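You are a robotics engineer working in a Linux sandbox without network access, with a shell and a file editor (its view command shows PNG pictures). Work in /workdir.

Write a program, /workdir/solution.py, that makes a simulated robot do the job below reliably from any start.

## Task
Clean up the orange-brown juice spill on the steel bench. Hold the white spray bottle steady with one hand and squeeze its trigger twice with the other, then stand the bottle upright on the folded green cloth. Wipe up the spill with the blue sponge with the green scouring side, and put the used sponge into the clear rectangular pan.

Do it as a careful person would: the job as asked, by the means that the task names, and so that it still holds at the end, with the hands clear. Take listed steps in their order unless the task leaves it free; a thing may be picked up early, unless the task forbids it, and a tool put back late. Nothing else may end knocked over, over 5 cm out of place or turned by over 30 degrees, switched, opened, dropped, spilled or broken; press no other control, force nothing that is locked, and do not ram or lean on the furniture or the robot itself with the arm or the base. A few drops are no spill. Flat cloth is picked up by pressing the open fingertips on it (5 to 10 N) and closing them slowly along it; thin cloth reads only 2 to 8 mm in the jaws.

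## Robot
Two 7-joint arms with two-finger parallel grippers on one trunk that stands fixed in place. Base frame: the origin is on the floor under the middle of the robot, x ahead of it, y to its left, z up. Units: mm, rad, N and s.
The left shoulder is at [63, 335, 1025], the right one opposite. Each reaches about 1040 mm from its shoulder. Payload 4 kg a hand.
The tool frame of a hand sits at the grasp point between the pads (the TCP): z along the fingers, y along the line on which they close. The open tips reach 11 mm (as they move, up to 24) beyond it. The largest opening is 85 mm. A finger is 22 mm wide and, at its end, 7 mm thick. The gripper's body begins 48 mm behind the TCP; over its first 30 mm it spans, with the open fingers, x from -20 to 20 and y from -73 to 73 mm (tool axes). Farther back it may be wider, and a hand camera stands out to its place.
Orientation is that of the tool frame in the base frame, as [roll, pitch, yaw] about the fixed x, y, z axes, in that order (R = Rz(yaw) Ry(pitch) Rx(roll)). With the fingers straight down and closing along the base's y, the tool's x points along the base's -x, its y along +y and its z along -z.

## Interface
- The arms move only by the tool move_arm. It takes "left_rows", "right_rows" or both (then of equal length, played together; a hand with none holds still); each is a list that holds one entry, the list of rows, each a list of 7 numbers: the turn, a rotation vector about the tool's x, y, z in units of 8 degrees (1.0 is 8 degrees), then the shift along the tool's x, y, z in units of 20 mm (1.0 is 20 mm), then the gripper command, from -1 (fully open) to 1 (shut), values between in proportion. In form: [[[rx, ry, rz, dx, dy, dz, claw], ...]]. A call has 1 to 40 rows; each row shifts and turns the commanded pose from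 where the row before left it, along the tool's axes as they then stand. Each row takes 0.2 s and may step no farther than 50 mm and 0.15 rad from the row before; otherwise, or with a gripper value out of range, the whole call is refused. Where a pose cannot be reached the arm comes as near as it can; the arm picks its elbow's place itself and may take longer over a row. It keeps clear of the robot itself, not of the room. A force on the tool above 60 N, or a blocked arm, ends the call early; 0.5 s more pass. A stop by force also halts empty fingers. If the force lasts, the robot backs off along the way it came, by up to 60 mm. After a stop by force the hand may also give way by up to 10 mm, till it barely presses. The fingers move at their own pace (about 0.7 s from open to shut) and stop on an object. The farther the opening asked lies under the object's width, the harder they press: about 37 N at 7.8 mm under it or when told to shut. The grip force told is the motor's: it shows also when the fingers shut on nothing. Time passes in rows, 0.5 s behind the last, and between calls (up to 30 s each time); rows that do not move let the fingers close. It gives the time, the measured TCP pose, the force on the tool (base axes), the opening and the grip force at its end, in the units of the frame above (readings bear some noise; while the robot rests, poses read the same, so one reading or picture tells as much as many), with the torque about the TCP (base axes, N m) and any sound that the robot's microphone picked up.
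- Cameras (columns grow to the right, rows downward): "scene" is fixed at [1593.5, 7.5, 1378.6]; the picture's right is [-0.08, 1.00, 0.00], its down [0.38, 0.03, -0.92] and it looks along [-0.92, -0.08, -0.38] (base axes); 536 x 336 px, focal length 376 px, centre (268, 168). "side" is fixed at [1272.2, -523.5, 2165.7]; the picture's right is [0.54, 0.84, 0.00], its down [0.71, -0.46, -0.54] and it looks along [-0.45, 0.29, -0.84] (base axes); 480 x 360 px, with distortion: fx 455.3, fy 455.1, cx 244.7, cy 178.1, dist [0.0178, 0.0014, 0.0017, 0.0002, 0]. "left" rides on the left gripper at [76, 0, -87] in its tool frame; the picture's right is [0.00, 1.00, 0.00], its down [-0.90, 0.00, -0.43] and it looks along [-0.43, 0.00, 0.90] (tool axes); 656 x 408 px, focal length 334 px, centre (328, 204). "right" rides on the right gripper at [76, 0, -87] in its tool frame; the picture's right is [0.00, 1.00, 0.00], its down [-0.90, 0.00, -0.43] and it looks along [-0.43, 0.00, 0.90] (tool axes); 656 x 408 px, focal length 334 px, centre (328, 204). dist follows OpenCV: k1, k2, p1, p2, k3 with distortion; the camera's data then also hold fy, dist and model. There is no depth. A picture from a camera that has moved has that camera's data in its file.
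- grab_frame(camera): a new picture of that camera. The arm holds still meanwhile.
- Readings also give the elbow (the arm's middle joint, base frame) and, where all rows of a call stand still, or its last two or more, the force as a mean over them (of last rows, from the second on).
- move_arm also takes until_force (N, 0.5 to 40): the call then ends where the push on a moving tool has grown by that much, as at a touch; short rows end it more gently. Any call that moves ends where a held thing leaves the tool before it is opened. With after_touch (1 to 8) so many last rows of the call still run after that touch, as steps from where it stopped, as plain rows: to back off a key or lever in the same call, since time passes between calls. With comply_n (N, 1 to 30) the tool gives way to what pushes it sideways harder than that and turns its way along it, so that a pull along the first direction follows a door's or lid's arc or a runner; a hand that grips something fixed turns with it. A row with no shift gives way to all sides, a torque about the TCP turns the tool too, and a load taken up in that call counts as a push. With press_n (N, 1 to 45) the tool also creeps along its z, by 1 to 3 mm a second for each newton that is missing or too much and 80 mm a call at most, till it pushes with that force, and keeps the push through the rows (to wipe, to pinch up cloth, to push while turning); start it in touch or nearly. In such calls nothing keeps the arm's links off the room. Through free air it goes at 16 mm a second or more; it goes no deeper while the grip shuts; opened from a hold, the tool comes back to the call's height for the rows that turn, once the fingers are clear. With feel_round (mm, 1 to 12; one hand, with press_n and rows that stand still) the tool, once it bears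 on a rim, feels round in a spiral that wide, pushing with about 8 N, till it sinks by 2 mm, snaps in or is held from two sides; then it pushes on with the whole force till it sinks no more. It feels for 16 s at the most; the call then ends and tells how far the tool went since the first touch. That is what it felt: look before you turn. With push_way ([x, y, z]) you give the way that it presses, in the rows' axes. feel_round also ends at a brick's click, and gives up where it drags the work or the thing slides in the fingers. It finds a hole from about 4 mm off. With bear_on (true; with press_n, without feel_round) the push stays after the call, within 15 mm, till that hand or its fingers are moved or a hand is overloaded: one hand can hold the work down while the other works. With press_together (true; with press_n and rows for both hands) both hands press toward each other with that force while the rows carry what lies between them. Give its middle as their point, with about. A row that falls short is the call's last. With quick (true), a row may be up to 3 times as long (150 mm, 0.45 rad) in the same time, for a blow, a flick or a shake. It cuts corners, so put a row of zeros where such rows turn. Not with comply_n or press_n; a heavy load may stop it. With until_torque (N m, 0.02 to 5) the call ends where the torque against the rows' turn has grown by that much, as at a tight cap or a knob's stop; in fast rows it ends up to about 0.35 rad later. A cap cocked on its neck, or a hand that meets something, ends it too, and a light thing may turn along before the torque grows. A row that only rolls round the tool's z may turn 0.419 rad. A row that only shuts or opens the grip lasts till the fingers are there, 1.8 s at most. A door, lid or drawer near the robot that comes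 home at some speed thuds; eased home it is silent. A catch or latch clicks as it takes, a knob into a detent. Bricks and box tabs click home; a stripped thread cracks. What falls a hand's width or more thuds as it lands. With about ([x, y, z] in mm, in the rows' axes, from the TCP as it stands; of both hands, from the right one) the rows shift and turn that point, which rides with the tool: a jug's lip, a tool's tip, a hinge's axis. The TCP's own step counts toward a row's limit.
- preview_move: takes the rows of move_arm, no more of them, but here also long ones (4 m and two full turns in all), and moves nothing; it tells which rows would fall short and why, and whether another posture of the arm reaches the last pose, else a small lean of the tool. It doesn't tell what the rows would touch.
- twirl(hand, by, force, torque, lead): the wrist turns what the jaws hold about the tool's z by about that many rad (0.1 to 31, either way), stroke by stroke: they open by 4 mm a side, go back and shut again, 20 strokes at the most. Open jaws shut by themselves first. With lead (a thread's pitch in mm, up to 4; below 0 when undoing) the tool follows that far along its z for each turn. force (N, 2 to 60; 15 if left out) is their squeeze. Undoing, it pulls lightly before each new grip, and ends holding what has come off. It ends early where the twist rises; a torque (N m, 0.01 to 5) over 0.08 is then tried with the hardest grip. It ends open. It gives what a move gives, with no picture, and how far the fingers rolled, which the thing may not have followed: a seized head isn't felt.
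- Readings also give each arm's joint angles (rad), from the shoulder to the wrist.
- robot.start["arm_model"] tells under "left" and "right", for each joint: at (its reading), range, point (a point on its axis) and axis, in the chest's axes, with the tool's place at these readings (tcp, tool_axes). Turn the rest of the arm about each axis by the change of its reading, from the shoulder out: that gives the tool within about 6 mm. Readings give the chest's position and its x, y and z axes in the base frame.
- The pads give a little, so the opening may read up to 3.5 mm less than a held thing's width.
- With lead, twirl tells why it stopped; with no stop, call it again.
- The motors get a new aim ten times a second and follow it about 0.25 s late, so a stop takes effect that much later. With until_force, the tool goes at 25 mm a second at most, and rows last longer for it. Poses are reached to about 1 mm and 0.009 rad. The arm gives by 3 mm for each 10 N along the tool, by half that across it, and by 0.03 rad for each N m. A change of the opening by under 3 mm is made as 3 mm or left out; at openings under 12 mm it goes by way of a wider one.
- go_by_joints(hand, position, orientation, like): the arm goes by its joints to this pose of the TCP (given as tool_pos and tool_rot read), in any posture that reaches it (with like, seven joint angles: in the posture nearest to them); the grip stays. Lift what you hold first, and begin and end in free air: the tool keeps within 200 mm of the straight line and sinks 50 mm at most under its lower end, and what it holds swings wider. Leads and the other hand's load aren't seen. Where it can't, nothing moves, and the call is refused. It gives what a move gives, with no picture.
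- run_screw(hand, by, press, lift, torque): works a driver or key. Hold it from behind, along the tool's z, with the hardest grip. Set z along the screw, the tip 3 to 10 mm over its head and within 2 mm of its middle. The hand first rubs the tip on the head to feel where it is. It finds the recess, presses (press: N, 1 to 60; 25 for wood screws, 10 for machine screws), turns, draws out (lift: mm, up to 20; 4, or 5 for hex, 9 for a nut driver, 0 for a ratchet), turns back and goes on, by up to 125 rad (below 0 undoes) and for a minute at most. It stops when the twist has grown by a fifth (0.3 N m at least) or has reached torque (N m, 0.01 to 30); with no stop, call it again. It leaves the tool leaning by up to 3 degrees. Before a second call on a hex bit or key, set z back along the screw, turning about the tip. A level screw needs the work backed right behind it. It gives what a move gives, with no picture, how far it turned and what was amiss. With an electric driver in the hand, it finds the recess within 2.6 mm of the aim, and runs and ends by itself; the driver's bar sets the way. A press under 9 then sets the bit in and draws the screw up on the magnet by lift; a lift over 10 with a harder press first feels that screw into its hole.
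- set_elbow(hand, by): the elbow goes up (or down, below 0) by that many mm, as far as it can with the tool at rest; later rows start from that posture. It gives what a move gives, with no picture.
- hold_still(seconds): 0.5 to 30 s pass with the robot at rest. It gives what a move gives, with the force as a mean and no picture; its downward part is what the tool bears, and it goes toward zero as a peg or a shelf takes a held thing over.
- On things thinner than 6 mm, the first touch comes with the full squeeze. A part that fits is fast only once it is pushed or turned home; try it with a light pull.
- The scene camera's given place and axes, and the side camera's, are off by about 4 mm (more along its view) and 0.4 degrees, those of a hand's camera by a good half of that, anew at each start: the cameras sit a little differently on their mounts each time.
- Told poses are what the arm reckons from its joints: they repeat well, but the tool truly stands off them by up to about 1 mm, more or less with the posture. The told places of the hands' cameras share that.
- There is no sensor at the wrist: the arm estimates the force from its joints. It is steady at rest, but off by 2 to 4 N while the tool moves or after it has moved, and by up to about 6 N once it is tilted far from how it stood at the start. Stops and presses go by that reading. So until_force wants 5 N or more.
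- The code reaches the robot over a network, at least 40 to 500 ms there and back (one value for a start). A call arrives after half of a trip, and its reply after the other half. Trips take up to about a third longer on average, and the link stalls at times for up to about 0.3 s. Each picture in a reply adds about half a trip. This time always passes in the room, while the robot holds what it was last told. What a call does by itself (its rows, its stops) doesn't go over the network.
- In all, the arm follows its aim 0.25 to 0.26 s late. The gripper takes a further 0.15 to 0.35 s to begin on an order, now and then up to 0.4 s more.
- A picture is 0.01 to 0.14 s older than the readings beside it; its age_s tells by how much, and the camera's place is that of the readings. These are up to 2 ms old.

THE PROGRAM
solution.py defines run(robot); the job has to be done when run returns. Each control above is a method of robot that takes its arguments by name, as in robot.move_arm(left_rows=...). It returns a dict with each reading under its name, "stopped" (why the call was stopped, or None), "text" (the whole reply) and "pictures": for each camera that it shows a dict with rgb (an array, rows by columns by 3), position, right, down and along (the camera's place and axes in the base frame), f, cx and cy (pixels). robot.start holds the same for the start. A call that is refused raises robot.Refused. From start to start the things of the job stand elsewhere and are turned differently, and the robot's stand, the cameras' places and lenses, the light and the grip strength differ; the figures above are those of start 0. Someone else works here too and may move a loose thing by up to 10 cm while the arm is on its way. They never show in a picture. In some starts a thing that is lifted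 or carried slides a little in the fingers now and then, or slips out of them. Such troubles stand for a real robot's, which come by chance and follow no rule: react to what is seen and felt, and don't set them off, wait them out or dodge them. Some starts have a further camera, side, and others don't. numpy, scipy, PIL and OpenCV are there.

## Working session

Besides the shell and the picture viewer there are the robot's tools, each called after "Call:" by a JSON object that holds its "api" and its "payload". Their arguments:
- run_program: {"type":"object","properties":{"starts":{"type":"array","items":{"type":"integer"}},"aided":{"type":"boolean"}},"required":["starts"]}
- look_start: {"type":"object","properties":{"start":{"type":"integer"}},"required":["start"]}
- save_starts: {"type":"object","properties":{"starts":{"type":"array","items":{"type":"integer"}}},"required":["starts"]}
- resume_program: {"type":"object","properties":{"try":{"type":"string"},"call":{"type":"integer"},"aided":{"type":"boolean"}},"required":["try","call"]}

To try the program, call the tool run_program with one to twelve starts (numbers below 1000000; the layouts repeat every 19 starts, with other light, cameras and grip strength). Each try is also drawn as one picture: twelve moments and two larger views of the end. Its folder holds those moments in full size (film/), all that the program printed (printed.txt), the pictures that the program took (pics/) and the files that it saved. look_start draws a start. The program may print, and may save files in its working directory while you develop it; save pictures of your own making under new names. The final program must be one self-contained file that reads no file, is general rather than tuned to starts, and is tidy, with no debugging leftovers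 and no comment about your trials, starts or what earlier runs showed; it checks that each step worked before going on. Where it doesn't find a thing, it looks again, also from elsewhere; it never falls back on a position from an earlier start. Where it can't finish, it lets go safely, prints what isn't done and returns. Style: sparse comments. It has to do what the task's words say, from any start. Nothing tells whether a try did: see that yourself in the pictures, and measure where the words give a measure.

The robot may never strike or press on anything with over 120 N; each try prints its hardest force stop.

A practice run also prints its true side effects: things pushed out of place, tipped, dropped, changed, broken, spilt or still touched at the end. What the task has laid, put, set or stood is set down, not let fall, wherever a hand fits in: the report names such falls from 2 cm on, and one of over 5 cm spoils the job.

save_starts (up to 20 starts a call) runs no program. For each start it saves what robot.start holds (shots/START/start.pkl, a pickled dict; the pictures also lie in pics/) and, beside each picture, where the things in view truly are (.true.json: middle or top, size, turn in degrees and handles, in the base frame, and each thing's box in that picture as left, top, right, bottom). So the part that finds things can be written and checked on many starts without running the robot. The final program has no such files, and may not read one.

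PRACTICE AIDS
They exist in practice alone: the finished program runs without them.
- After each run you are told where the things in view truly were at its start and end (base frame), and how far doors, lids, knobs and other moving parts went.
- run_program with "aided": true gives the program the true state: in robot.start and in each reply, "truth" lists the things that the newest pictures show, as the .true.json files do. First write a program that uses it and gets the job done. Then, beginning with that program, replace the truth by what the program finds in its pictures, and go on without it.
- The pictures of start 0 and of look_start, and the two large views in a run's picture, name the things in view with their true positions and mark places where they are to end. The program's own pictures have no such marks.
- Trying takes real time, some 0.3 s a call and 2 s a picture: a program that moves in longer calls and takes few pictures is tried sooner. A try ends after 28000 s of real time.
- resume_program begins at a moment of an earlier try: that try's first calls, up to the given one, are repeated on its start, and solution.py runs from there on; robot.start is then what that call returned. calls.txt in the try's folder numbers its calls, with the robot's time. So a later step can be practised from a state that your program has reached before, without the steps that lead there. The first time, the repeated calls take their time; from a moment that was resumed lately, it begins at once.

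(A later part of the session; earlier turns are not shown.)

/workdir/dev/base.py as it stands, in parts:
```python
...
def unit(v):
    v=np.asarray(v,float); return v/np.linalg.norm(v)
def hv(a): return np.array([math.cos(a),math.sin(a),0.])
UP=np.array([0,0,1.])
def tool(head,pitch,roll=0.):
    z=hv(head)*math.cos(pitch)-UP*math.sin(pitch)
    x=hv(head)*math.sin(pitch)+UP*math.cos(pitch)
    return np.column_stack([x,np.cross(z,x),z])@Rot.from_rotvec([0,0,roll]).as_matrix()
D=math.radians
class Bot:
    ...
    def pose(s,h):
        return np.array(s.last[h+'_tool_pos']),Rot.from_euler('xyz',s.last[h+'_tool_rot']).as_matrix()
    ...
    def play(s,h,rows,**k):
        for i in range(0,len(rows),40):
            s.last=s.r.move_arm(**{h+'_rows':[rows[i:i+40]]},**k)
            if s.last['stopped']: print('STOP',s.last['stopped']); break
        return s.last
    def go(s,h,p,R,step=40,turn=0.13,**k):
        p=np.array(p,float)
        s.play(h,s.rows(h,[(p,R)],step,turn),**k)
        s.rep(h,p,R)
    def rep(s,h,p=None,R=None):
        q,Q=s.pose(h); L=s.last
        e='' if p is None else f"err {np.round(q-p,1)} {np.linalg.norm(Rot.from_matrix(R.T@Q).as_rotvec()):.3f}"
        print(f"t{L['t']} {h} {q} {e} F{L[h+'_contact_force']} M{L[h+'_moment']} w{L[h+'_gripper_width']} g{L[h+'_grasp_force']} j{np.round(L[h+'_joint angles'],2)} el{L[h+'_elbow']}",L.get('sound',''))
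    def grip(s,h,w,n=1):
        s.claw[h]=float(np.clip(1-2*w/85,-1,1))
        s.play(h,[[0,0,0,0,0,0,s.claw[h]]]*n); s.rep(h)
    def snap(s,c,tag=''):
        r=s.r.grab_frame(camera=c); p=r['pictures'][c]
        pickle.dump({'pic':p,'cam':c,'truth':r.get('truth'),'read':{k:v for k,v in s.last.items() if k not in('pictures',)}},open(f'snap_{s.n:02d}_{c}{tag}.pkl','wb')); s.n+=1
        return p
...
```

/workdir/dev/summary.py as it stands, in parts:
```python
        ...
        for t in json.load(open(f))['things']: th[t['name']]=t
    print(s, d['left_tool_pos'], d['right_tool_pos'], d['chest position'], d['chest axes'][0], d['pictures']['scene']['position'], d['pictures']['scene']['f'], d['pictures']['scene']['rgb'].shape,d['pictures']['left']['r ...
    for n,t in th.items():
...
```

View /workdir/runs/002_start1/film.png

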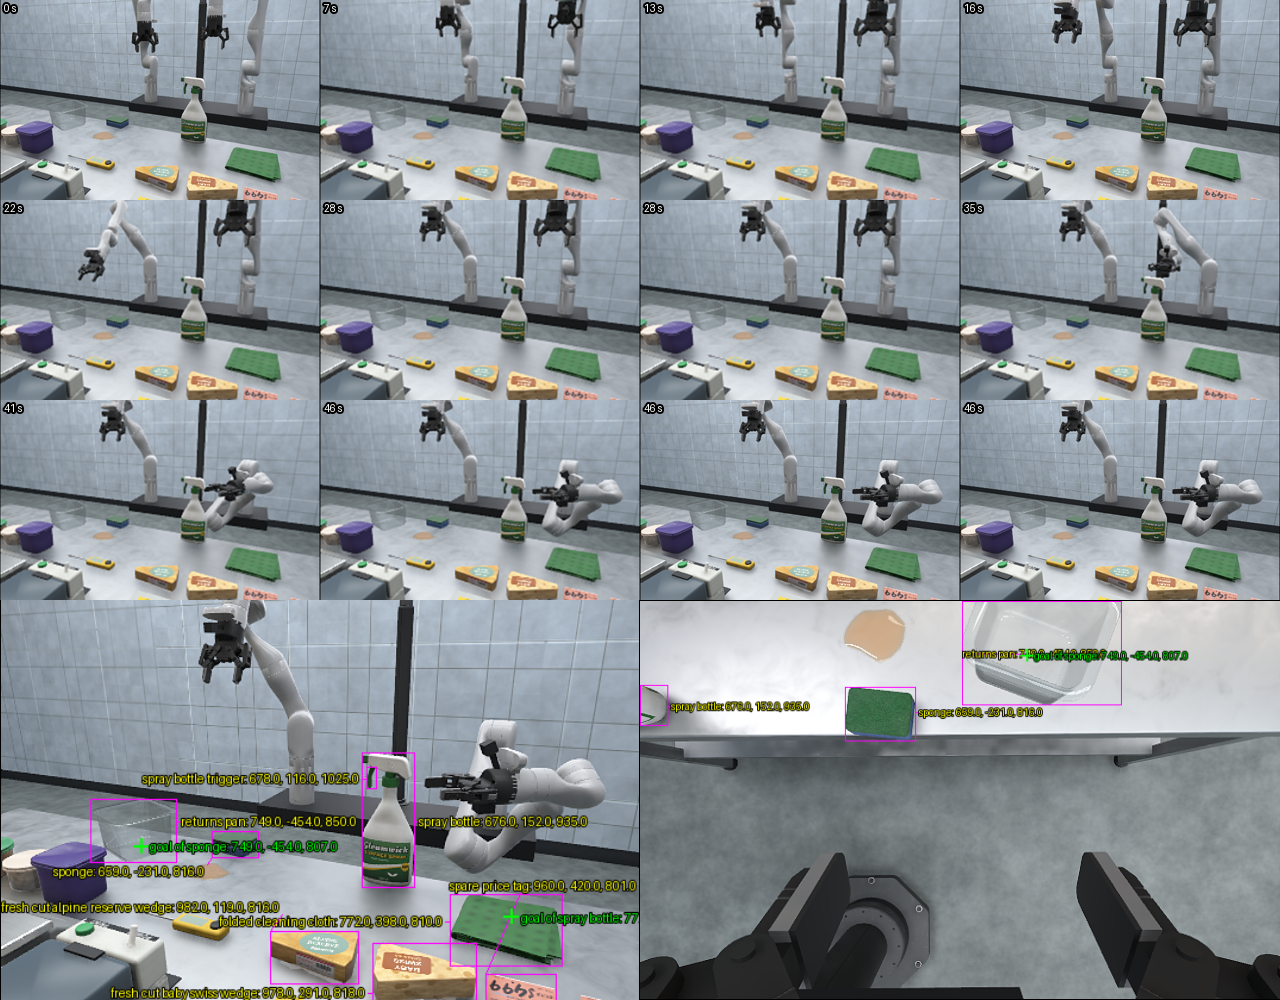

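```bash
cd /workdir; cat > dev/tile.py <<'E'
import sys,cv2,numpy as np
out=sys.argv[1]; cols=int(sys.argv[2]); w=int(sys.argv[3])
ims=[]
for f in sys.argv[4:]:
    im=cv2.imread(f); im=cv2.resize(im,(w,w*408//656),interpolation=cv2.INTER_AREA if w<im.shape[1] else cv2.INTER_CUBIC)
    cv2.putText(im,f.split('/')[-1][:-4],(4,16),0,0.5,(0,0,255),1); ims.append(im)
while len(ims)%cols: ims.append(np.zeros_like(ims[0]))
cv2.imwrite(out,np.vstack([np.hstack(ims[i:i+cols]) for i in range(0,len(ims),cols)]))
E
P=runs/002_start1/pics; python3 dev/tile.py dev/m1.png 3 656 $P/009* $P/010* $P/013* $P/016* $P/018* $P/024* $P/026* $P/028* $P/031* 2>/dev/null || python3 dev/tile.py dev/m1.png 3 656 $P/{009,010,013,016,018,024,026,028,031}*.png
```

```text
(no output)
```

View /workdir/dev/m1.png

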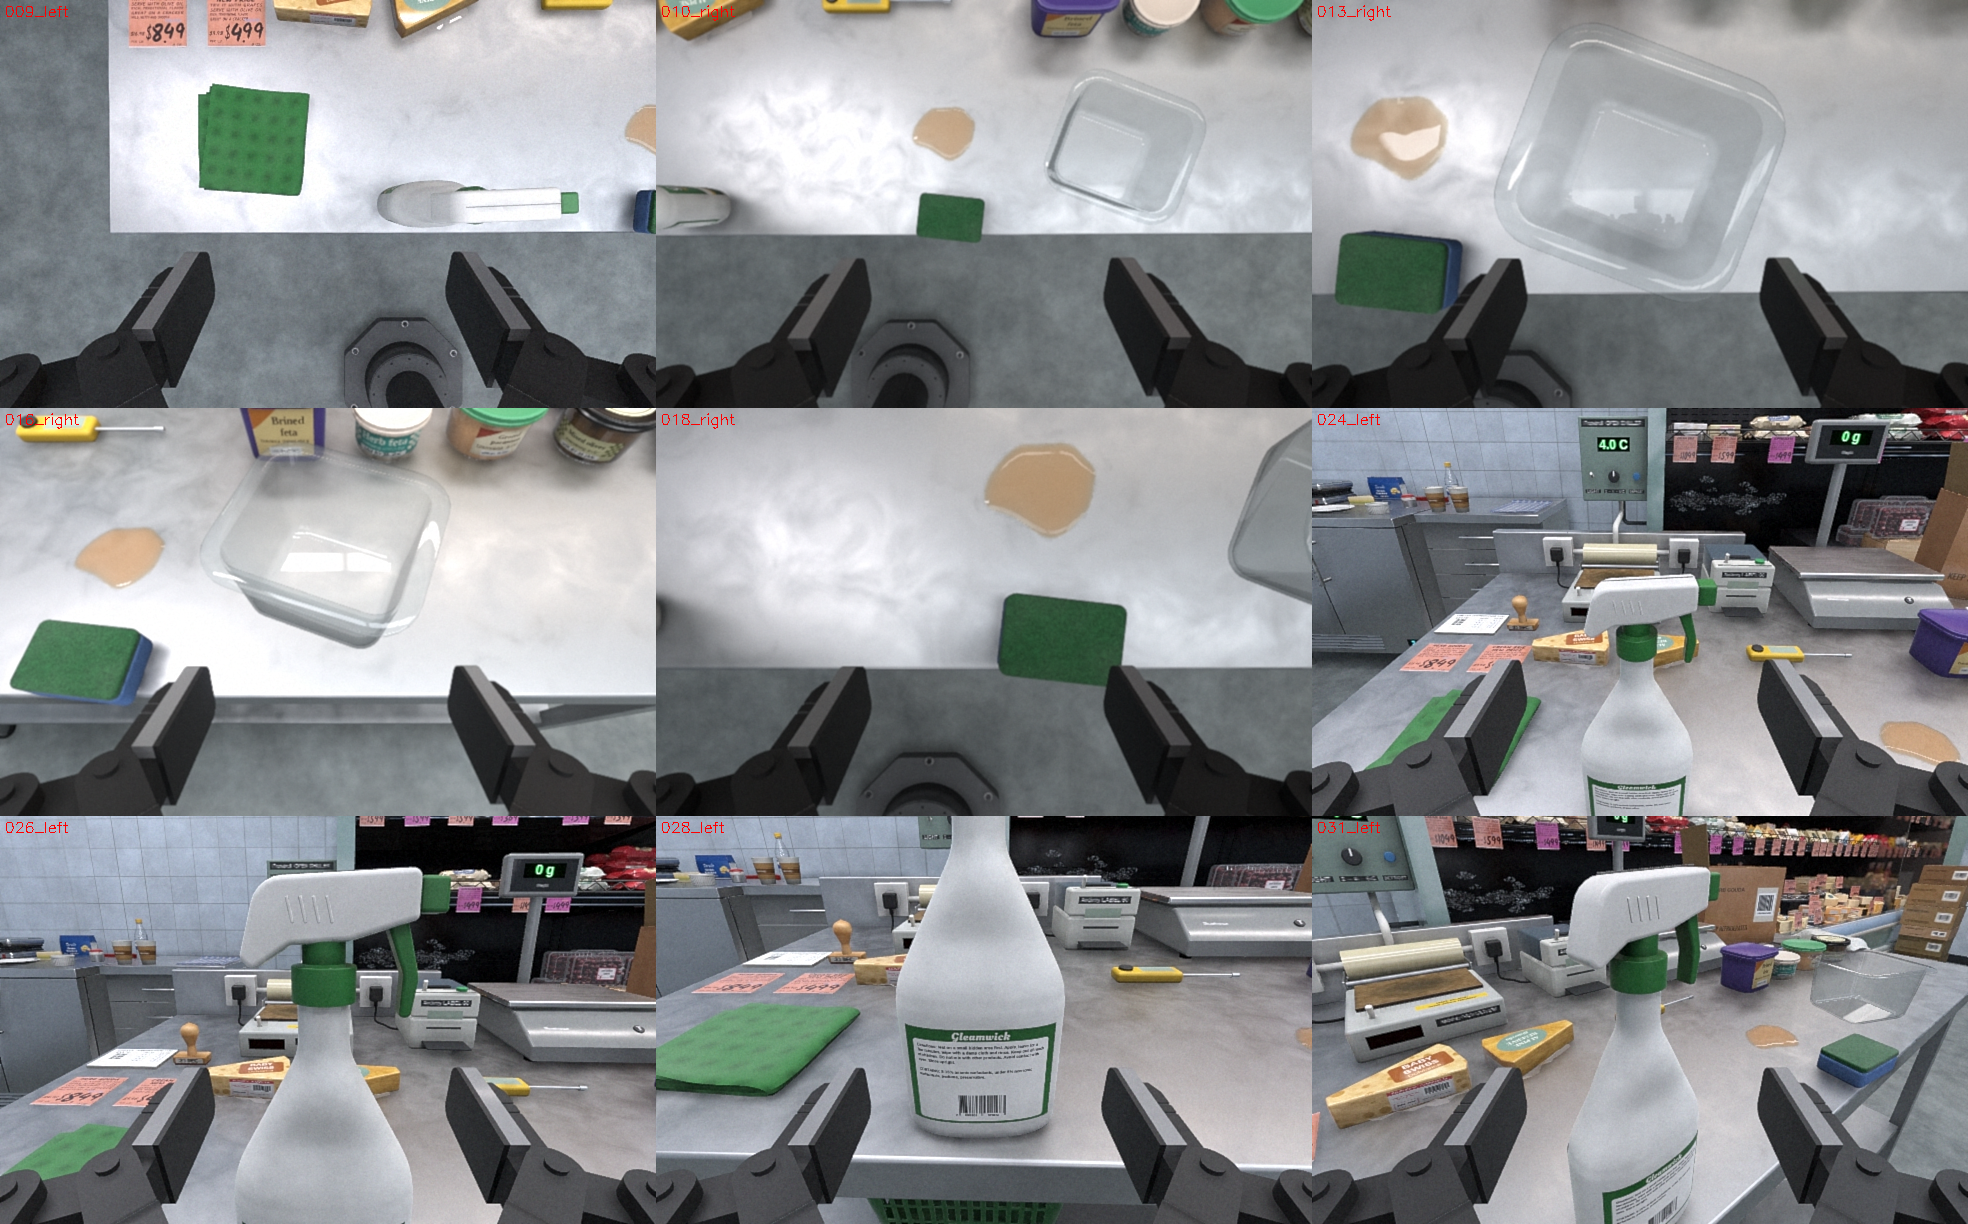

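```bash
cd /workdir; cat > dev/rect.py <<'E'
import pickle,cv2,numpy as np,math
def proj(p,P):
    d=P-np.asarray(p['position']); z=d@np.asarray(p['along'])
    return np.stack([p['cx']+p['f']*(d@np.asarray(p['right']))/z,p['cy']+p['f']*(d@np.asarray(p['down']))/z],-1)
def rect(p,o,ex,ez,xr,zr,s=4,g=10):
    X,Z=np.meshgrid(np.arange(xr[0],xr[1],1/s),np.arange(zr[1],zr[0],-1/s))
    P=o+X[...,None]*ex+Z[...,None]*ez
    uv=(proj(p,P)-0.5).astype(np.float32)
    im=cv2.remap(p['rgb'][:,:,::-1],uv[...,0],uv[...,1],cv2.INTER_CUBIC)
    for x in range(xr[0],xr[1],g):
        for z in range(zr[0],zr[1],g):
            cv2.circle(im,(int((x-xr[0])*s),int((zr[1]-z)*s)),1,(0,0,255),-1)
    for x in range(xr[0],xr[1],2*g): cv2.putText(im,str(x),(int((x-xr[0])*s)-8,12),0,0.4,(0,255,255),1)
    for z in range(zr[0],zr[1],g): cv2.putText(im,str(z),(0,int((zr[1]-z)*s)+4),0,0.4,(0,255,255),1)
    return im
if __name__=='__main__':
    a=math.radians(92.2+180); ex=np.array([math.cos(a),math.sin(a),0]); o=np.array([676,152,800.])
    L=lambda n:pickle.load(open(f'runs/002_start1/snap_{n}.pkl','rb'))['pic']
    a=rect(L('07_left'),o,ex,np.array([0,0,1.]),(-70,80),(130,290),s=5)
    b=rect(L('08_left'),o,ex,np.array([0,0,1.]),(-70,80),(-60,206),s=3)
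    b=cv2.resize(b,(b.shape[1],a.shape[0]))
    c=rect(L('03_right'),np.array([749,-454,900.]),np.array([math.cos(math.radians(-111)),math.sin(math.radians(-111)),0]),np.array([-math.sin(math.radians(-111)),math.cos(math.radians(-111)),0]),(-100,100),(-100,100),s=4)
    cv2.imwrite('dev/m1.png',np.hstack([a,b,c]))
E
python3 dev/rect.py
```

```text
(no output)
```

View /workdir/dev/m1.png

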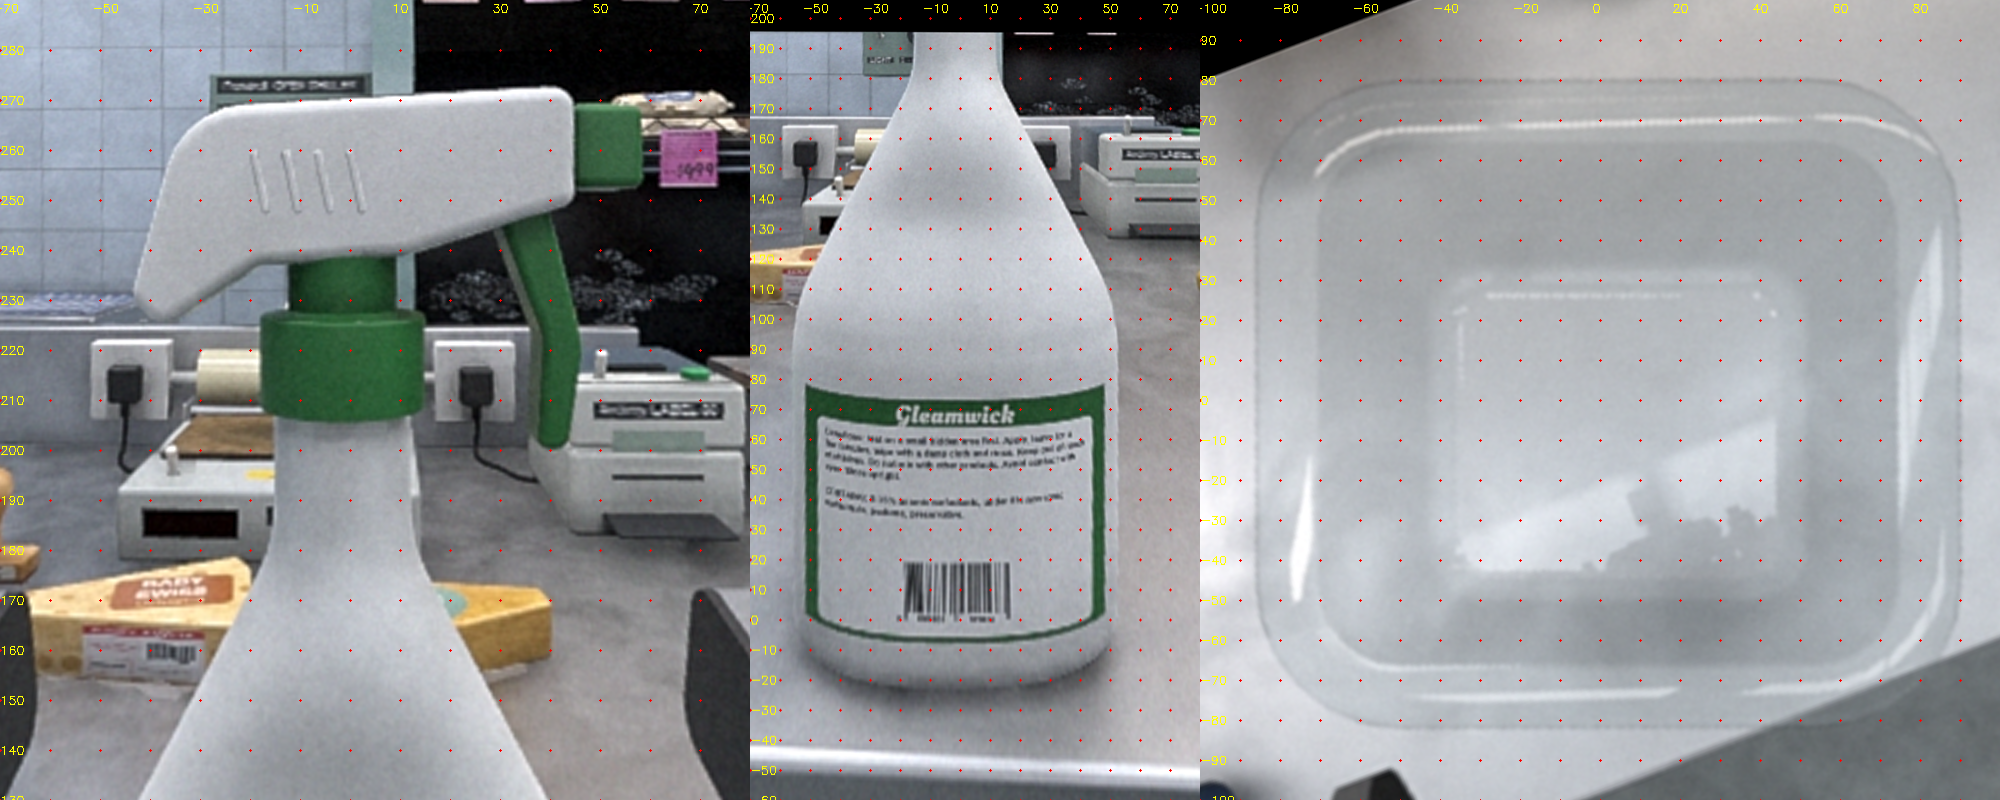

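```bash
cd /workdir; cat > dev/kin.py <<'E'
import numpy as np, math
from scipy.spatial.transform import Rotation as Rot
class Kin:
    def __init__(s,start,h):
        m=start['arm_model'][h]; C=np.array(start['chest axes']).T; o=np.array(start['chest position'])
        s.at=np.array(m['at']); s.lo,s.hi=np.array(m['range']).T
        s.pt=np.array(m['point'])@C.T+o; s.ax=np.array(m['axis'])@C.T; s.ax/=np.linalg.norm(s.ax,axis=1)[:,None]
        s.tcp=C@np.array(m['tcp'])+o; s.R0=Rot.from_matrix(C@np.array(m['tool_axes']).T).as_matrix()
        s.K=[np.cross(np.eye(3),a) for a in s.ax]; s.K2=[k@k for k in s.K]
    def fk(s,q):
        R=np.eye(3); t=np.zeros(3); P=np.empty((7,3)); A=np.empty((7,3))
        for i,d in enumerate(q-s.at):
            P[i]=R@s.pt[i]+t; A[i]=R@s.ax[i]
            R=R@(np.eye(3)+math.sin(d)*s.K[i]+(1-math.cos(d))*s.K2[i]); t=P[i]-R@s.pt[i]
        return R@s.tcp+t,R@s.R0,P,A
    def jac(s,q):
        p,R,P,A=s.fk(q)
        return p,R,np.vstack([np.cross(A,p-P).T/1000,A.T]),P
E
cat > dev/t1.py <<'E'
import sys; sys.path.insert(0,'dev')
import pickle,re,numpy as np
from kin import *; from base import *
st=pickle.load(open('shots/1/start.pkl','rb'))
K={h:Kin(st,h) for h in('left','right')}
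seq={h:[np.array(st[h+'_joint angles'])] for h in K}
for l in open('runs/002_start1/printed.txt'):
    m=re.match(r't[\d.]+ (left|right) .* j\[(.*?)\]',l)
    if m: seq[m[1]].append(np.array(m[2].split(),float))
def track(k,q,p1,R1,rv=None,W=np.ones(7),n=60):
    p0,R0,_,_=k.fk(q)
    if rv is None: rv=Rot.from_matrix(R0.T@R1).as_rotvec()
    for t in np.linspace(0,1,n)[1:]:
        pt=p0+(p1-p0)*t; Rt=R0@Rot.from_rotvec(rv*t).as_matrix()
        for _ in range(2):
            p,R,J,P=k.jac(q); e=np.r_[(pt-p)/1000,Rot.from_matrix(Rt@R.T).as_rotvec()]
            q=q+W*(J.T@np.linalg.solve((J*W)@J.T+1e-6*np.eye(6),e))
    return q
np.set_printoptions(precision=2,suppress=True)
for h in K:
    for i,(a,b) in enumerate(list(zip(seq[h],seq[h][1:]))[:8]):
        p,R,P,_=K[h].fk(b)
        q=track(K[h],a,p,R,np.array([0,0,np.pi*(-1 if h=='left' else 1)]) if i==1 else None)
        print(h,b,q,P[3].round(),K[h].fk(q)[2][3].round())
E
python3 dev/t1.py
```

```text
left [-0.1   0.1  -0.21  1.2   0.02  1.85  3.04] [-0.1   0.1  -0.21  1.2   0.02  1.85  3.04] [ 100.  340. 1444.] [ 100.  340. 1444.]
left [ 0.25  0.09  0.19  1.21 -0.02  1.85 -0.06] [ 0.08  0.09 -0.01  1.2  -0.    1.85 -0.09] [  99.  326. 1444.] [ 100.  332. 1444.]
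left [ 0.22  0.37  0.19  1.   -0.04  1.34 -0.05] [ 0.23  0.37  0.2   1.   -0.05  1.34 -0.05] [ 211.  302. 1417.] [ 211.  301. 1417.]
left [ 0.35 -0.34  0.04  1.92  0.32  0.81 -0.44] [ 0.3  -0.34  0.01  1.92  0.29  0.8  -0.41] [ -70.  383. 1422.] [ -72.  377. 1422.]
left [-1.57 -0.8  -2.    2.45 -0.57 -0.93 -0.45] [-1.44 -1.37 -1.4   2.45  0.22 -0.72 -1.52] [  45.   24. 1314.] [  -4.  -79. 1101.]
left [-1.87 -1.31 -2.21  2.26 -0.78 -1.2  -0.75] [-1.87 -1.31 -2.21  2.26 -0.78 -1.2  -0.75] [ 165.  -64. 1128.] [ 166.  -64. 1129.]
left [-1.83 -1.36 -2.35  2.33 -0.78 -1.18 -0.8 ] [-1.83 -1.36 -2.35  2.33 -0.78 -1.18 -0.8 ] [ 150.  -73. 1108.] [ 149.  -73. 1107.]
left [-2.72 -2.19 -0.98  2.32 -0.74 -2.04 -2.52] [-2.6  -1.44 -1.74  2.32  0.22 -2.4  -1.25] [367. 184. 776.] [ 412.  103. 1073.]
right [-0.41  0.13 -0.6   1.19  0.07  1.85  2.98] [-0.41  0.13 -0.6   1.19  0.07  1.85  2.98] [ 104. -356. 1443.] [ 104. -356. 1443.]
right [ 0.38  0.09  0.35  1.21 -0.03  1.85 -0.05] [-0.19  0.11 -0.31  1.19  0.03  1.85 -0.11] [  99. -321. 1444.] [ 103. -344. 1443.]
right [ 0.32  0.38  0.37  1.   -0.14  1.35 -0.  ] [ 0.32  0.38  0.36  1.   -0.14  1.35 -0.  ] [ 212. -286. 1415.] [ 212. -287. 1415.]
right [-0.08  0.54  0.29  1.33 -0.35  0.9   0.46] [-0.07  0.54  0.31  1.33 -0.36  0.9   0.47] [ 277. -353. 1385.] [ 277. -351. 1385.]
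right [-1.27  0.55 -1.19  2.12 -1.17 -0.24  1.63] [-1.25  0.52 -1.14  2.12 -1.1  -0.2   1.55] [ 115. -538. 1387.] [ 116. -526. 1393.]
right [-0.25  0.74 -1.06  1.49 -2.1  -1.04  2.11] [-0.25  0.75 -1.07  1.49 -2.09 -1.05  2.1 ] [ 329. -408. 1339.] [ 330. -409. 1338.]
right [-1.26  0.44 -1.83  1.44 -2.5  -1.4   2.65] [-1.28  0.41 -1.8   1.44 -2.55 -1.37  2.69] [ 100. -499. 1408.] [  92. -487. 1414.]
```

```bash
cd /workdir; cat > dev/kin2.py <<'E'
class Chain:
    def __init__(self, start, side):
        m = start["arm_model"][side]
        axes, origin = np.array(start["chest axes"]).T, np.array(start["chest position"])
        self.at = np.array(m["at"])
        self.lo, self.hi = np.array(m["range"]).T
        self.points = np.array(m["point"]) @ axes.T + origin
        self.axes = np.array([unit(axes @ a) for a in m["axis"]])
        self.tcp = axes @ m["tcp"] + origin
        self.rot = Rot.from_matrix(axes @ np.array(m["tool_axes"]).T).as_matrix()
        self.skew = np.array([np.cross(np.eye(3), a) for a in self.axes])
        tcp, _, P, A = (v[0] for v in self.forward(np.zeros((1, 7))))
        self.signs = np.sign(A.sum(1))
        self.shoulder = P[1]
        self.upper, self.fore, self.hand = np.diff([P[1, 2], P[3, 2], P[5, 2], tcp[2]])
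    def forward(self, q):
        n = len(q)
        R, t = np.tile(np.eye(3), (n, 1, 1)), np.zeros((n, 3))
        P, A = np.empty((n, 7, 3)), np.empty((n, 7, 3))
        for i, K in enumerate(self.skew):
            d = (q[:, i] - self.at[i])[:, None, None]
            P[:, i], A[:, i] = R @ self.points[i] + t, R @ self.axes[i]
            R = R @ (np.eye(3) + np.sin(d) * K + (1 - np.cos(d)) * (K @ K))
            t = P[:, i] - R @ self.points[i]
        return R @ self.tcp + t, R @ self.rot, P, A
    def step(self, q, p, R):
        tcp, rot, P, A = self.forward(q)
        J = np.concatenate([np.cross(A, tcp[:, None] - P) / 1000, A], 2)
        E = R @ rot.transpose(0, 2, 1)
        err = np.concatenate([(p - tcp) / 1000, 0.5 * (E[:, [2, 0, 1], [1, 2, 0]] - E[:, [1, 2, 0], [2, 0, 1]])], 1)
        w = np.linalg.solve(J.transpose(0, 2, 1) @ J + 1e-5 * np.eye(6), err[..., None])
        return q + (J @ w)[..., 0], np.linalg.norm(err, axis=1)
    def postures(self, p, R, swivels=np.radians(np.arange(-75, 76, 15))):
        v = p - self.hand * R[:, 2] - self.shoulder
        d = np.linalg.norm(v)
        if not 260 < d < self.upper + self.fore - 4:
            return np.empty((0, 7))
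        v = v / d
        along = (self.upper ** 2 - self.fore ** 2 + d * d) / (2 * d)
        high = unit(UP - v * v[2])
        out = []
        for s in swivels:
            elbow = v * along + math.sqrt(self.upper ** 2 - along ** 2) * (math.cos(s) * high + math.sin(s) * np.cross(v, high))
            u, f = unit(elbow), unit(v * d - elbow)
            n = unit(np.cross(u, f))
            U, F = np.column_stack([np.cross(n, u), n, u]), np.column_stack([np.cross(n, f), n, f])
            for a in zyz(U):
                for b in zyz(F.T @ R @ np.diag([-1, -1, 1])):
                    out.append(np.array([*a, math.acos(u @ f), *b]) * self.signs)
        q = np.array(out)
        for _ in range(4):
            q, err = self.step(q, p, R)
        return q[(err < 2e-3) & (self.slack(q) > 0.1)]
    def slack(self, q):
        return np.minimum(q - self.lo, self.hi - q).min(-1)
    def track(self, q, poses):
        path, worst = [q], np.zeros(len(q))
        for p, R in poses:
            q, _ = self.step(q, p, R)
            q, err = self.step(q, p, R)
            worst = np.maximum(worst, err)
            path.append(q)
        return np.stack(path, 1), worst
def wrap(a): return (a + math.pi) % (2 * math.pi) - math.pi
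def zyz(M):
    a, b, c = math.atan2(M[1, 2], M[0, 2]), math.acos(np.clip(M[2, 2], -1, 1)), math.atan2(M[2, 1], -M[2, 0])
    return (a, b, c), (wrap(a + math.pi), -b, wrap(c + math.pi))
def dense(way, step=30, turn=0.08):
    out=[]
    for (p,R),(q,Q) in zip(way,way[1:]):
        rv=Rot.from_matrix(R.T@Q).as_rotvec()
        n=max(1,math.ceil(max(np.linalg.norm(q-p)/step,np.linalg.norm(rv)/turn)))
        for t in np.arange(1,n+1)/n: out.append((p+(q-p)*t,R@Rot.from_rotvec(rv*t).as_matrix()))
    return out
def best_posture(ch,way,now):
    q=ch.postures(*way[0])
    if not len(q): return None
    path,err=ch.track(q,dense(way))
    sl=np.minimum(ch.slack(path).min(1),0.4)
    el=ch.forward(path.reshape(-1,7))[2][:,3].reshape(len(q),-1,3)
    jump=np.abs(np.diff(path,axis=1)).max((1,2)) if path.shape[1]>1 else 0*sl
    cost=-8*sl+100*err+np.maximum(0,1200-el[...,2].min(1))/100+np.maximum(0,200-(el[...,1]*np.sign(ch.shoulder[1])).min(1))/100+3*jump+0.1*np.abs(q-now).sum(1)
    i=cost.argmin(); print('posture',q[i].round(2),'end',path[i,-1].round(2),'slack',sl[i].round(2),'err',err[i].round(4),'elz',el[i,:,2].min().round(),'jump',jump[i].round(2))
    return q[i]
def jump(b,h,way):
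    ch=Chain(b.r.start,h)
    q=best_posture(ch,way,np.array(b.last[h+'_joint angles']))
    p,R=way[0]
    try:
        b.last=b.r.go_by_joints(hand=h,position=[float(v) for v in p],orientation=[float(v) for v in Rot.from_matrix(R).as_euler('xyz')],like=[float(v) for v in q])
    except b.r.Refused as e: print('REFUSED',e)
    b.rep(h,p,R)
def truth(r): return {t['name']:t for t in r['truth']}
E
cat > dev/e2.py <<'E'
def run(robot):
    b=Bot(robot); T=truth(robot.start)
    B=T['spray bottle']; a=D(B['yaw']+180); c=np.array(B['centre'])-1.5*hv(a); c[2]=800
    S=np.array([757,-225,800.])
    def bot(foot,head,tilt=0): return np.array(foot,float),Rot.from_euler('ZY',[head,tilt]).as_matrix()
    G=(np.array([-12,0,85.]),tool(0,D(15)))
    def at(b_,g): return b_[0]+b_[1]@g[0],b_[1]@g[1]
    B0=bot(c,a); g=at(B0,G); pre=(g[0]-110*g[1][:,2],g[1]); high=(pre[0]+[0,60,200],pre[1])
    tilt=D(40); hd=D(-88)
    Rb=bot(c,hd,tilt)[1]; noz=np.array([58,0,261.])
    foot=S-Rb[:,0]*330-Rb@noz; Bs=(foot,Rb); print('foot',foot)
    cl=np.array(T['folded cleaning cloth']['centre']); Bc=bot([cl[0],cl[1],850],D(-30))
    way=[high,pre,g,at(bot(c+[0,0,50],a),G),at(Bs,G),at(Bc,G)]
    b.go('right',[400,-300,1200],b.pose('right')[1])
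    jump(b,'left',way)
    b.go('left',*pre); b.snap('left')
    b.go('left',*g,step=15); b.snap('left')
    b.grip('left',0); b.snap('left')
    b.go('left',*way[3],step=10); b.last=robot.hold_still(seconds=1); b.rep('left'); b.snap('left'); b.snap('scene')
    b.play('left',[[0,0,0,0,0,0,1]]*2); b.rep('left'); b.play('left',[[0,0,0,0,0,0,1]]*2); b.rep('left')
    b.go('left',*way[4],step=20,turn=0.07); b.snap('left')
    Tg=(np.array([15,0,202.]),tool(D(90),0)); t=at(Bs,Tg); tp=(t[0]-110*t[1][:,2],t[1]); tpp=(t[0]-200*t[1][:,2],t[1])
    jump(b,'right',[tpp,tp,t]); b.snap('right')
    b.go('right',*tp); b.snap('right'); print(truth(robot.grab_frame(camera='scene'))['spray bottle'])
    b.go('right',*t,step=12,until_force=8); b.snap('right'); b.snap('scene'); b.rep('left')
    for w in (70,64,60,56,52,48,44,30):
        b.grip('right',w); b.rep('left'); r=robot.grab_frame(camera='right'); print(truth(r).get('spray bottle trigger',{}).get('now'), b.last['text'][-150:].replace('\n',' | ') if w==30 else '')
    b.snap('right'); b.snap('scene')
    b.grip('right',80); b.snap('right')
    b.grip('right',0);b.snap('scene'); print(b.last['text']); b.grip('right',80)
    b.go('right',*tpp); b.snap('scene'); b.snap('left')
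    b.go('left',*way[5],step=20,turn=0.07)
    b.go('left',way[5][0]-[0,0,50],way[5][1],step=3,until_force=8); b.snap('scene')
    b.grip('left',85); p,R=b.pose('left'); b.go('left',p-110*R[:,2],R,step=15); b.snap('left'); b.snap('scene')
E
cat dev/base.py dev/kin2.py dev/e2.py > solution.py; python3 - <<'E'
import pickle,numpy as np
exec(open('solution.py').read())
st=pickle.load(open('shots/1/start.pkl','rb'))
for h in('left','right'):
    ch=Chain(st,h); print(ch.signs,ch.shoulder,ch.upper,ch.fore,ch.hand)
    print(ch.postures(np.array([650,0,1000.]),tool(0,0.5)).round(2)[:5])
p=pickle.load(open('runs/002_start1/snap_05_right.pkl','rb'))['pic']
d=p['along']+p['right']*(385-328)/p['f']+p['down']*(80-204)/p['f']; print(p['position']+d*(800-p['position'][2])/d[2])
E
```

```text
[-1.  1.  1.  1.  1.  1.  1.] [  60.079046   335.3638563 1024.9      ] 420.7912793192734 314.31096533706204 309.5005589007071
[[ 0.09  1.22 -1.52  1.73  2.28  1.73 -1.77]
 [ 0.09  1.23 -1.52  1.74 -0.86 -1.73  1.37]
 [ 0.11  1.06 -1.32  1.74  2.14  1.54 -1.9 ]
 [ 0.11  1.06 -1.32  1.74 -1.   -1.54  1.24]
 [ 0.18  0.9  -1.08  1.74  2.02  1.34 -2.  ]]
[ 1.  1. -1.  1. -1.  1. -1.] [  59.88810796 -335.38767624 1024.9       ] 420.77942764455406 314.3745779712772 309.499969562494
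[[ 1.57  1.17  1.57  1.79 -1.6   0.45  0.47]
 [ 1.57  1.17  1.57  1.79  1.55 -0.45 -2.67]
 [-1.63 -1.18 -1.59  1.74 -1.6   0.46  0.47]
 [-1.63 -1.18 -1.59  1.73  1.54 -0.46 -2.67]
 [ 1.54  0.99  1.33  1.79 -1.44  0.2   0.45]]
[ 787.10850221 -220.6150841   800.        ]
```

```bash
cd /workdir; sed -i 's/S=np.array(\[757,-225,800.\])/S=np.array([787,-221,800.])/' dev/e2.py; cat dev/base.py dev/kin2.py dev/e2.py > solution.py
```

```text
(no output)
```

Call:
{"api": "run_program", "payload": {"starts": [1], "aided": true}}

```text
start 1: the program ran to its end; ended at 73 s after 57 calls; force stops 0; side effects: sponge was laid on the spill, not wiped over it; picture: runs/003_start1/film.png
truly, at the start (base frame, mm): spray bottle middle [676.0, 152.0, 935.0], turned 92.0 degrees; spray bottle trigger middle [678.0, 116.0, 1025.0], turned to -0.0 degrees (shut 0.0, open 20.0); folded cleaning cloth middle [772.0, 398.0, 810.0], turned 176.0 degrees; sponge middle [659.0, -231.0, 816.0]; returns pan middle [749.0, -454.0, 850.0], turned -111.0 degrees
truly, at the end (base frame, mm): spray bottle middle [774.0, 396.0, 955.0], turned 150.0 degrees; spray bottle trigger middle [806.0, 377.0, 1045.0], turned to -0.0 degrees (shut 0.0, open 20.0); folded cleaning cloth middle [772.0, 398.0, 810.0], turned 176.0 degrees; sponge middle [659.0, -231.0, 816.0]; returns pan middle [749.0, -454.0, 850.0], turned -111.0 degrees; spare price tag middle [960.0, 420.0, 801.0], turned -90.0 degrees; spare price tag middle [960.0, 540.0, 801.0], turned -90.0 degrees; fresh cut baby swiss wedge middle [978.0, 291.0, 818.0], turned -80.0 degrees; date stamp middle [1080.0, 420.0, 839.0], turned -90.0 degrees; fresh cut alpine reserve wedge middle [982.0, 119.0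, 816.0], turned 100.0 degrees; temperature log pad middle [1090.0, 535.0, 803.0], turned -90.0 degrees
truly, parts that move: spray bottle trigger turns from 0 (shut) to 20 (open) degrees: -0 at the start, -0 to 20 on the way, -0 at the end; thermometer button slides from 0 (shut) to 3 (open) mm: -0 at the start, -0 to -0 on the way, -0 at the end; printer switch turns from -22 (shut) to 22 (open) degrees: -22 at the start, -22 to -22 on the way, -22 at the end
1] | chest position: [0.2, 0.0, 1024.9] | chest axes: [[1.0, 0.0, -0.0002], [0.0, 1.0, 0.0], [0.0002, 0.0, 1.0]]
t54.8 right [773.4 107.4 995.1]  F[-2.2, -0.6, -0.7] M[-0.07, 0.03, -0.07] w80.1 g0.1 j[ 0.7   1.09 -0.2   1.31 -0.83 -1.15 -0.07] el[347.0, -93.0, 1220.0] 
t57.2 right [771.3 110.  995.4]  F[-5.9, 1.3, 1.5] M[0.35, -0.16, 0.22] w47.6 g39.5 j[ 0.71  1.09 -0.2   1.31 -0.83 -1.14 -0.08] el[346.0, -92.0, 1221.1] 
t: 57.2
left_tool_pos: [773.1, 197.3, 921.5]
left_tool_rot: [3.136, -0.613, -1.524]
left_contact_force: [4.6, -0.7, -7.5]
left_mean force: [1.56, -1.33, -9.37]
left_moment: [-0.3, 0.66, -0.04]
left_gripper_width: 56.4
left_grasp_force: 39.5
left_joint angles: [-0.134, 1.237, -0.48, 0.349, -0.159, 1.552, 1.499]
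left_elbow: [452.0, 389.0, 1164.9]
right_tool_pos: [771.3, 110.0, 995.4]
right_tool_rot: [-1.574, -0.829, -1.518]
right_contact_force: [-5.9, 1.3, 1.5]
right_mean force: [-4.08, 0.46, 0.6]
right_moment: [0.35, -0.16, 0.22]
right_gripper_width: 47.6
right_grasp_force: 39.5
right_joint angles: [0.709, 1.089, -0.201, 1.309, -0.833, -1.145, -0.077]
right_elbow: [346.0, -92.0, 1221.1]
right joints allow a turn about the tool's z of: [4.712, -3.491]
chest position: [0.2, 0.0, 1024.9]
chest axes: [[1.0, 0.0, -0.0002], [0.0, 1.0, 0.0], [0.0002, 0.0, 1.0]]
heard: click
t58.8 right [773.5 107.8 995.2]  F[-1.8, -0.1, 0.0] M[0.0, 0.11, -0.09] w80.3 g0.1 j[ 0.71  1.09 -0.2   1.31 -0.83 -1.15 -0.07] el[347.0, -92.0, 1220.0] 
t60.5 right [578.   91.8 994.5] err [ 2.2 -3.7 -0.1] 0.024 F[-0.1, 0.0, -0.3] M[0.14, 0.13, -0.19] w80.3 g0.0 j[ 0.92  0.94 -0.28  1.8  -1.01 -1.54 -0.21] el[269.9, -63.9, 1274.1] 
t65.2 left [761.4 404.5 933.7] err [-0.2  0.5 -1.3] 0.006 F[1.1, -0.1, -10.8] M[-0.06, 0.07, 0.1] w56.4 g40.2 j[-1.1   1.43 -1.31  1.66 -0.65  0.01  2.09] el[237.9, 704.8, 1092.1] 
STOP stopped in row 13 (left hand): the force on the tool changed by as much as was asked; the commanded pose now lies on the row's line, as far along as the tool got
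t68.6 left [761.9 403.6 905.8] err [ 0.3 -0.4 20.8] 0.002 F[1.3, 0.0, -5.2] M[0.06, 0.12, 0.09] w56.4 g39.3 j[-1.1   1.5  -1.32  1.65 -0.6  -0.    2.11] el[240.0, 709.0, 1059.9] 
t70.4 left [762.  403.6 905.9]  F[0.7, -1.1, -2.0] M[-0.01, 0.1, 0.24] w85.3 g0.1 j[-1.1   1.5  -1.32  1.65 -0.6  -0.    2.11] el[240.0, 709.0, 1059.9] 
t72.7 left [668.6 457.1 934.3] err [-1.6 -0.  -0.1] 0.006 F[0.0, -0.5, -2.1] M[-0.02, -0.09, 0.14] w85.3 g0.1 j[-1.36  1.4  -1.3   1.84 -0.57  0.09  2.06] el[137.0, 736.8, 1102.0]
```

```bash
cd /workdir; grep -E '^(t[0-9]|posture|STOP|REF|[-0-9]|foot|\{)' runs/003_start1/printed.txt | sed -e 's/ el\[.*\]//' | cut -c1-210 | head -48; ls runs/003_start1/pics/*.png | tr '\n' ' ' | sed 's#runs/003_start1/pics/##g'
```

```text
foot [770.77198496 243.709549   849.4639929 ]
t1.6 right [ 400.2 -300.  1200.3] err [0.2 0.  0.3] 0.003 F[-0.8, -0.2, -1.5] M[0.03, 0.0, 0.02] w85.3 g0.1 j[-0.42  0.11 -0.59  1.26  0.06  1.78  2.99] 
posture [-0.68  1.15 -0.86  0.67 -0.54  1.71  1.65] end [-1.1   1.43 -1.32  1.66 -0.71  0.    2.16] slack 0.31 err 0.0091 elz 1091.0 jump 0.2
t5.2 left [ 672.2  332.1 1113.7] err [0.4 0.4 0.2] 0.005 F[0.3, -1.2, 0.3] M[-0.08, 0.09, -0.03] w85.3 g0.0 j[-0.68  1.14 -0.83  0.67 -0.56  1.71  1.66] 
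t7.0 left [671.1 269.8 913. ] err [-0.7 -1.9 -0.5] 0.007 F[0.2, -1.4, -0.1] M[-0.13, 0.09, 0.06] w85.3 g0.2 j[-0.67  1.35 -0.82  0.98 -0.47  1.38  1.99] 
t9.5 left [675.1 166.6 885.2] err [-0.4  1.1  0.2] 0.003 F[0.3, 0.1, 1.1] M[0.07, 0.25, -0.11] w85.3 g0.1 j[-0.56  1.36 -0.84  1.11 -0.5   1.14  2.02] 
t11.7 left [675.5 166.8 885.3]  F[0.0, 0.0, 0.8] M[-0.05, 0.21, -0.17] w56.4 g39.5 j[-0.56  1.36 -0.84  1.11 -0.51  1.14  2.02] 
t13.6 left [675.1 164.1 934.7] err [-0.4 -1.4 -0.3] 0.003 F[0.0, -2.7, -8.1] M[0.03, 0.26, -0.12] w56.4 g40.3 j[-0.57  1.28 -0.87  1.13 -0.52  1.15  1.96] 
t15.3 left [675.2 164.6 934.8]  F[-0.6, -2.1, -8.8] M[-0.09, 0.19, -0.02] w56.4 g39.5 j[-0.57  1.28 -0.87  1.13 -0.52  1.16  1.96] 
t16.7 left [675.2 164.6 934.8]  F[-0.5, -2.2, -8.6] M[-0.06, 0.2, -0.05] w56.4 g38.7 j[-0.57  1.28 -0.87  1.13 -0.52  1.16  1.96] 
t17.7 left [675.2 164.6 934.7]  F[-0.7, -2.1, -8.9] M[-0.09, 0.19, -0.02] w56.4 g39.9 j[-0.57  1.28 -0.87  1.13 -0.52  1.16  1.96] 
t20.4 left [772.6 198.  922.5] err [ 0.2 -0.3  0.2] 0.003 F[-1.3, -0.3, -8.2] M[-0.05, -0.25, 0.11] w56.4 g39.7 j[-0.13  1.24 -0.48  0.35 -0.16  1.56  1.51] 
posture [ 0.9   0.95 -0.32  1.79 -1.   -1.57 -0.21] end [ 0.69  1.1  -0.23  1.3  -0.82 -1.16 -0.02] slack 0.4 err 0.003 elz 1218.0 jump 0.09
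t32.2 right [576.1  95.6 994.5] err [ 0.3  0.1 -0.1] 0.006 F[-1.4, -0.8, 0.1] M[0.0, 0.22, 0.05] w85.3 g0.2 j[ 0.91  0.95 -0.31  1.79 -1.01 -1.56 -0.21] 
t33.6 right [665.6  98.6 995.2] err [-0.2 -0.   0.6] 0.007 F[-1.9, 0.2, -0.8] M[-0.02, -0.1, -0.13] w85.3 g0.1 j[ 0.81  1.   -0.24  1.61 -0.9  -1.39 -0.14] 
{'name': 'spray bottle', 'centre': [774.0, 155.0, 950.0], 'size': [111.0, 58.0, 270.0], 'yaw': 92.0, 'tilt': 40, 'foot_top_z': [811.0, 1089.0]}
t39.2 right [775.8 103.3 993.9] err [ 0.1  0.8 -0.7] 0.007 F[-1.6, -1.8, -0.4] M[-0.1, 0.09, 0.21] w85.3 g0.1 j[ 0.7   1.09 -0.19  1.31 -0.83 -1.15 -0.05] 
t39.2 left [772.7 198.2 922. ]  F[-0.5, -1.5, -9.0] M[0.14, 0.0, 0.03] w56.4 g39.6 j[-0.13  1.24 -0.48  0.34 -0.16  1.56  1.51] 
t40.9 right [775.8 103.6 994.5]  F[-1.6, -1.8, 0.1] M[-0.07, 0.16, 0.19] w69.9 g0.0 j[ 0.7   1.09 -0.19  1.31 -0.83 -1.14 -0.05] 
t40.9 left [772.7 198.2 922.1]  F[-0.9, -1.5, -9.0] M[0.11, -0.07, 0.07] w56.4 g39.3 j[-0.13  1.24 -0.48  0.34 -0.16  1.56  1.51] 
-0.0 
t42.1 right [776.  103.6 994. ]  F[-1.7, -2.2, 0.1] M[-0.02, 0.19, 0.22] w64.5 g0.7 j[ 0.7   1.09 -0.19  1.31 -0.83 -1.14 -0.05] 
t42.1 left [772.7 198.3 922.1]  F[-0.7, -0.6, -9.4] M[-0.03, -0.02, 0.03] w56.4 g40.0 j[-0.13  1.24 -0.48  0.34 -0.16  1.56  1.51] 
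-0.0 
t43.6 right [775.1 103.6 994.8]  F[-1.7, -0.6, 0.4] M[0.0, 0.39, -0.03] w60.1 g11.0 j[ 0.7   1.09 -0.19  1.31 -0.83 -1.14 -0.05] 
t43.6 left [772.9 197.7 922.4]  F[-0.5, -2.5, -9.4] M[-0.08, -0.28, 0.31] w56.4 g39.2 j[-0.13  1.24 -0.48  0.35 -0.16  1.56  1.51] 
3.5 
t44.8 right [774.7 104.7 995. ]  F[-1.4, 1.0, 0.3] M[0.23, 0.4, -0.12] w56.4 g13.5 j[ 0.7   1.09 -0.19  1.31 -0.83 -1.15 -0.05] 
t44.8 left [772.9 197.4 922. ]  F[1.7, -2.4, -8.0] M[-0.07, -0.02, 0.25] w56.4 g40.0 j[-0.13  1.24 -0.48  0.35 -0.16  1.55  1.51] 
8.8 
t47.6 right [774.3 105.5 994.8]  F[-2.3, 2.2, -1.5] M[0.38, 0.15, -0.07] w52.8 g14.9 j[ 0.7   1.09 -0.19  1.31 -0.83 -1.14 -0.05] 
t47.6 left [773.1 196.9 922.2]  F[1.6, -1.8, -8.5] M[-0.34, -0.05, 0.1] w56.4 g39.3 j[-0.13  1.24 -0.48  0.35 -0.16  1.55  1.51] 
14.4 
t49.3 right [774.  105.9 994.7]  F[-3.3, 4.3, -0.4] M[0.37, 0.33, -0.34] w50.7 g16.6 j[ 0.7   1.09 -0.19  1.31 -0.83 -1.14 -0.06] 
t49.3 left [773.1 196.8 922.1]  F[1.3, -3.9, -8.7] M[-0.14, -0.09, 0.4] w56.4 g39.3 j[-0.13  1.24 -0.48  0.35 -0.16  1.55  1.51] 
18.8 
t50.4 right [773.9 106.2 994.7]  F[-3.4, 4.3, -0.6] M[0.36, 0.31, -0.41] w48.9 g22.9 j[ 0.7   1.09 -0.19  1.31 -0.83 -1.14 -0.06] 
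t50.4 left [772.9 197.  922.2]  F[1.5, -7.2, -9.4] M[0.15, -0.16, 0.47] w56.4 g40.1 j[-0.13  1.24 -0.48  0.34 -0.16  1.56  1.5 ] 
20.0 
t52.0 right [773.7 106.4 994.7]  F[-4.0, 2.1, 0.2] M[0.52, -0.17, 0.54] w48.4 g37.3 j[ 0.7   1.09 -0.19  1.31 -0.83 -1.14 -0.06] 
t52.0 left [772.8 196.3 922. ]  F[3.1, -3.8, -7.4] M[-0.31, 0.59, -0.18] w56.4 g39.2 j[-0.13  1.24 -0.48  0.35 -0.16  1.55  1.51] 
20.0  turn about the tool's z of: [4.712, -3.491] | chest position: [0.2, 0.0, 1024.9] | chest axes: [[1.0, 0.0, -0.0002], [0.0, 1.0, 0.0], [0.0002, 0.0, 1.0]]
t54.8 right [773.4 107.4 995.1]  F[-2.2, -0.6, -0.7] M[-0.07, 0.03, -0.07] w80.1 g0.1 j[ 0.7   1.09 -0.2   1.31 -0.83 -1.15 -0.07] 
t57.2 right [771.3 110.  995.4]  F[-5.9, 1.3, 1.5] M[0.35, -0.16, 0.22] w47.6 g39.5 j[ 0.71  1.09 -0.2   1.31 -0.83 -1.14 -0.08] 
t58.8 right [773.5 107.8 995.2]  F[-1.8, -0.1, 0.0] M[0.0, 0.11, -0.09] w80.3 g0.1 j[ 0.71  1.09 -0.2   1.31 -0.83 -1.15 -0.07] 
t60.5 right [578.   91.8 994.5] err [ 2.2 -3.7 -0.1] 0.024 F[-0.1, 0.0, -0.3] M[0.14, 0.13, -0.19] w80.3 g0.0 j[ 0.92  0.94 -0.28  1.8  -1.01 -1.54 -0.21] 
t65.2 left [761.4 404.5 933.7] err [-0.2  0.5 -1.3] 0.006 F[1.1, -0.1, -10.8] M[-0.06, 0.07, 0.1] w56.4 g40.2 j[-1.1   1.43 -1.31  1.66 -0.65  0.01  2.09] 
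STOP stopped in row 13 (left hand): the force on the tool changed by as much as was asked; the commanded pose now lies on the row's line, as far along as the tool got
000_left.png 000_right.png 000_scene.png 000_side.png 005_left.png 007_left.png 010_left.png 013_left.png 014_scene.png 018_left.png 021_right.png 023_right.png 024_scene.png 027_right.png 028_scene.png 030_right.png 032_right.png 034_right.png 037_right.png 039_right.png 041_right.png 044_right.png 046_right.png 047_right.png 048_scene.png 050_right.png 052_scene.png 055_scene.png 056_left.png 060_scene.png 063_left.png 064_scene.png 
```

```bash
cd /workdir; P=runs/003_start1/pics; python3 dev/tile.py dev/m1.png 3 600 $P/{005,013,018,021,023,027,047,048,052,055,063,064}*.png
```

```text
(no output)
```

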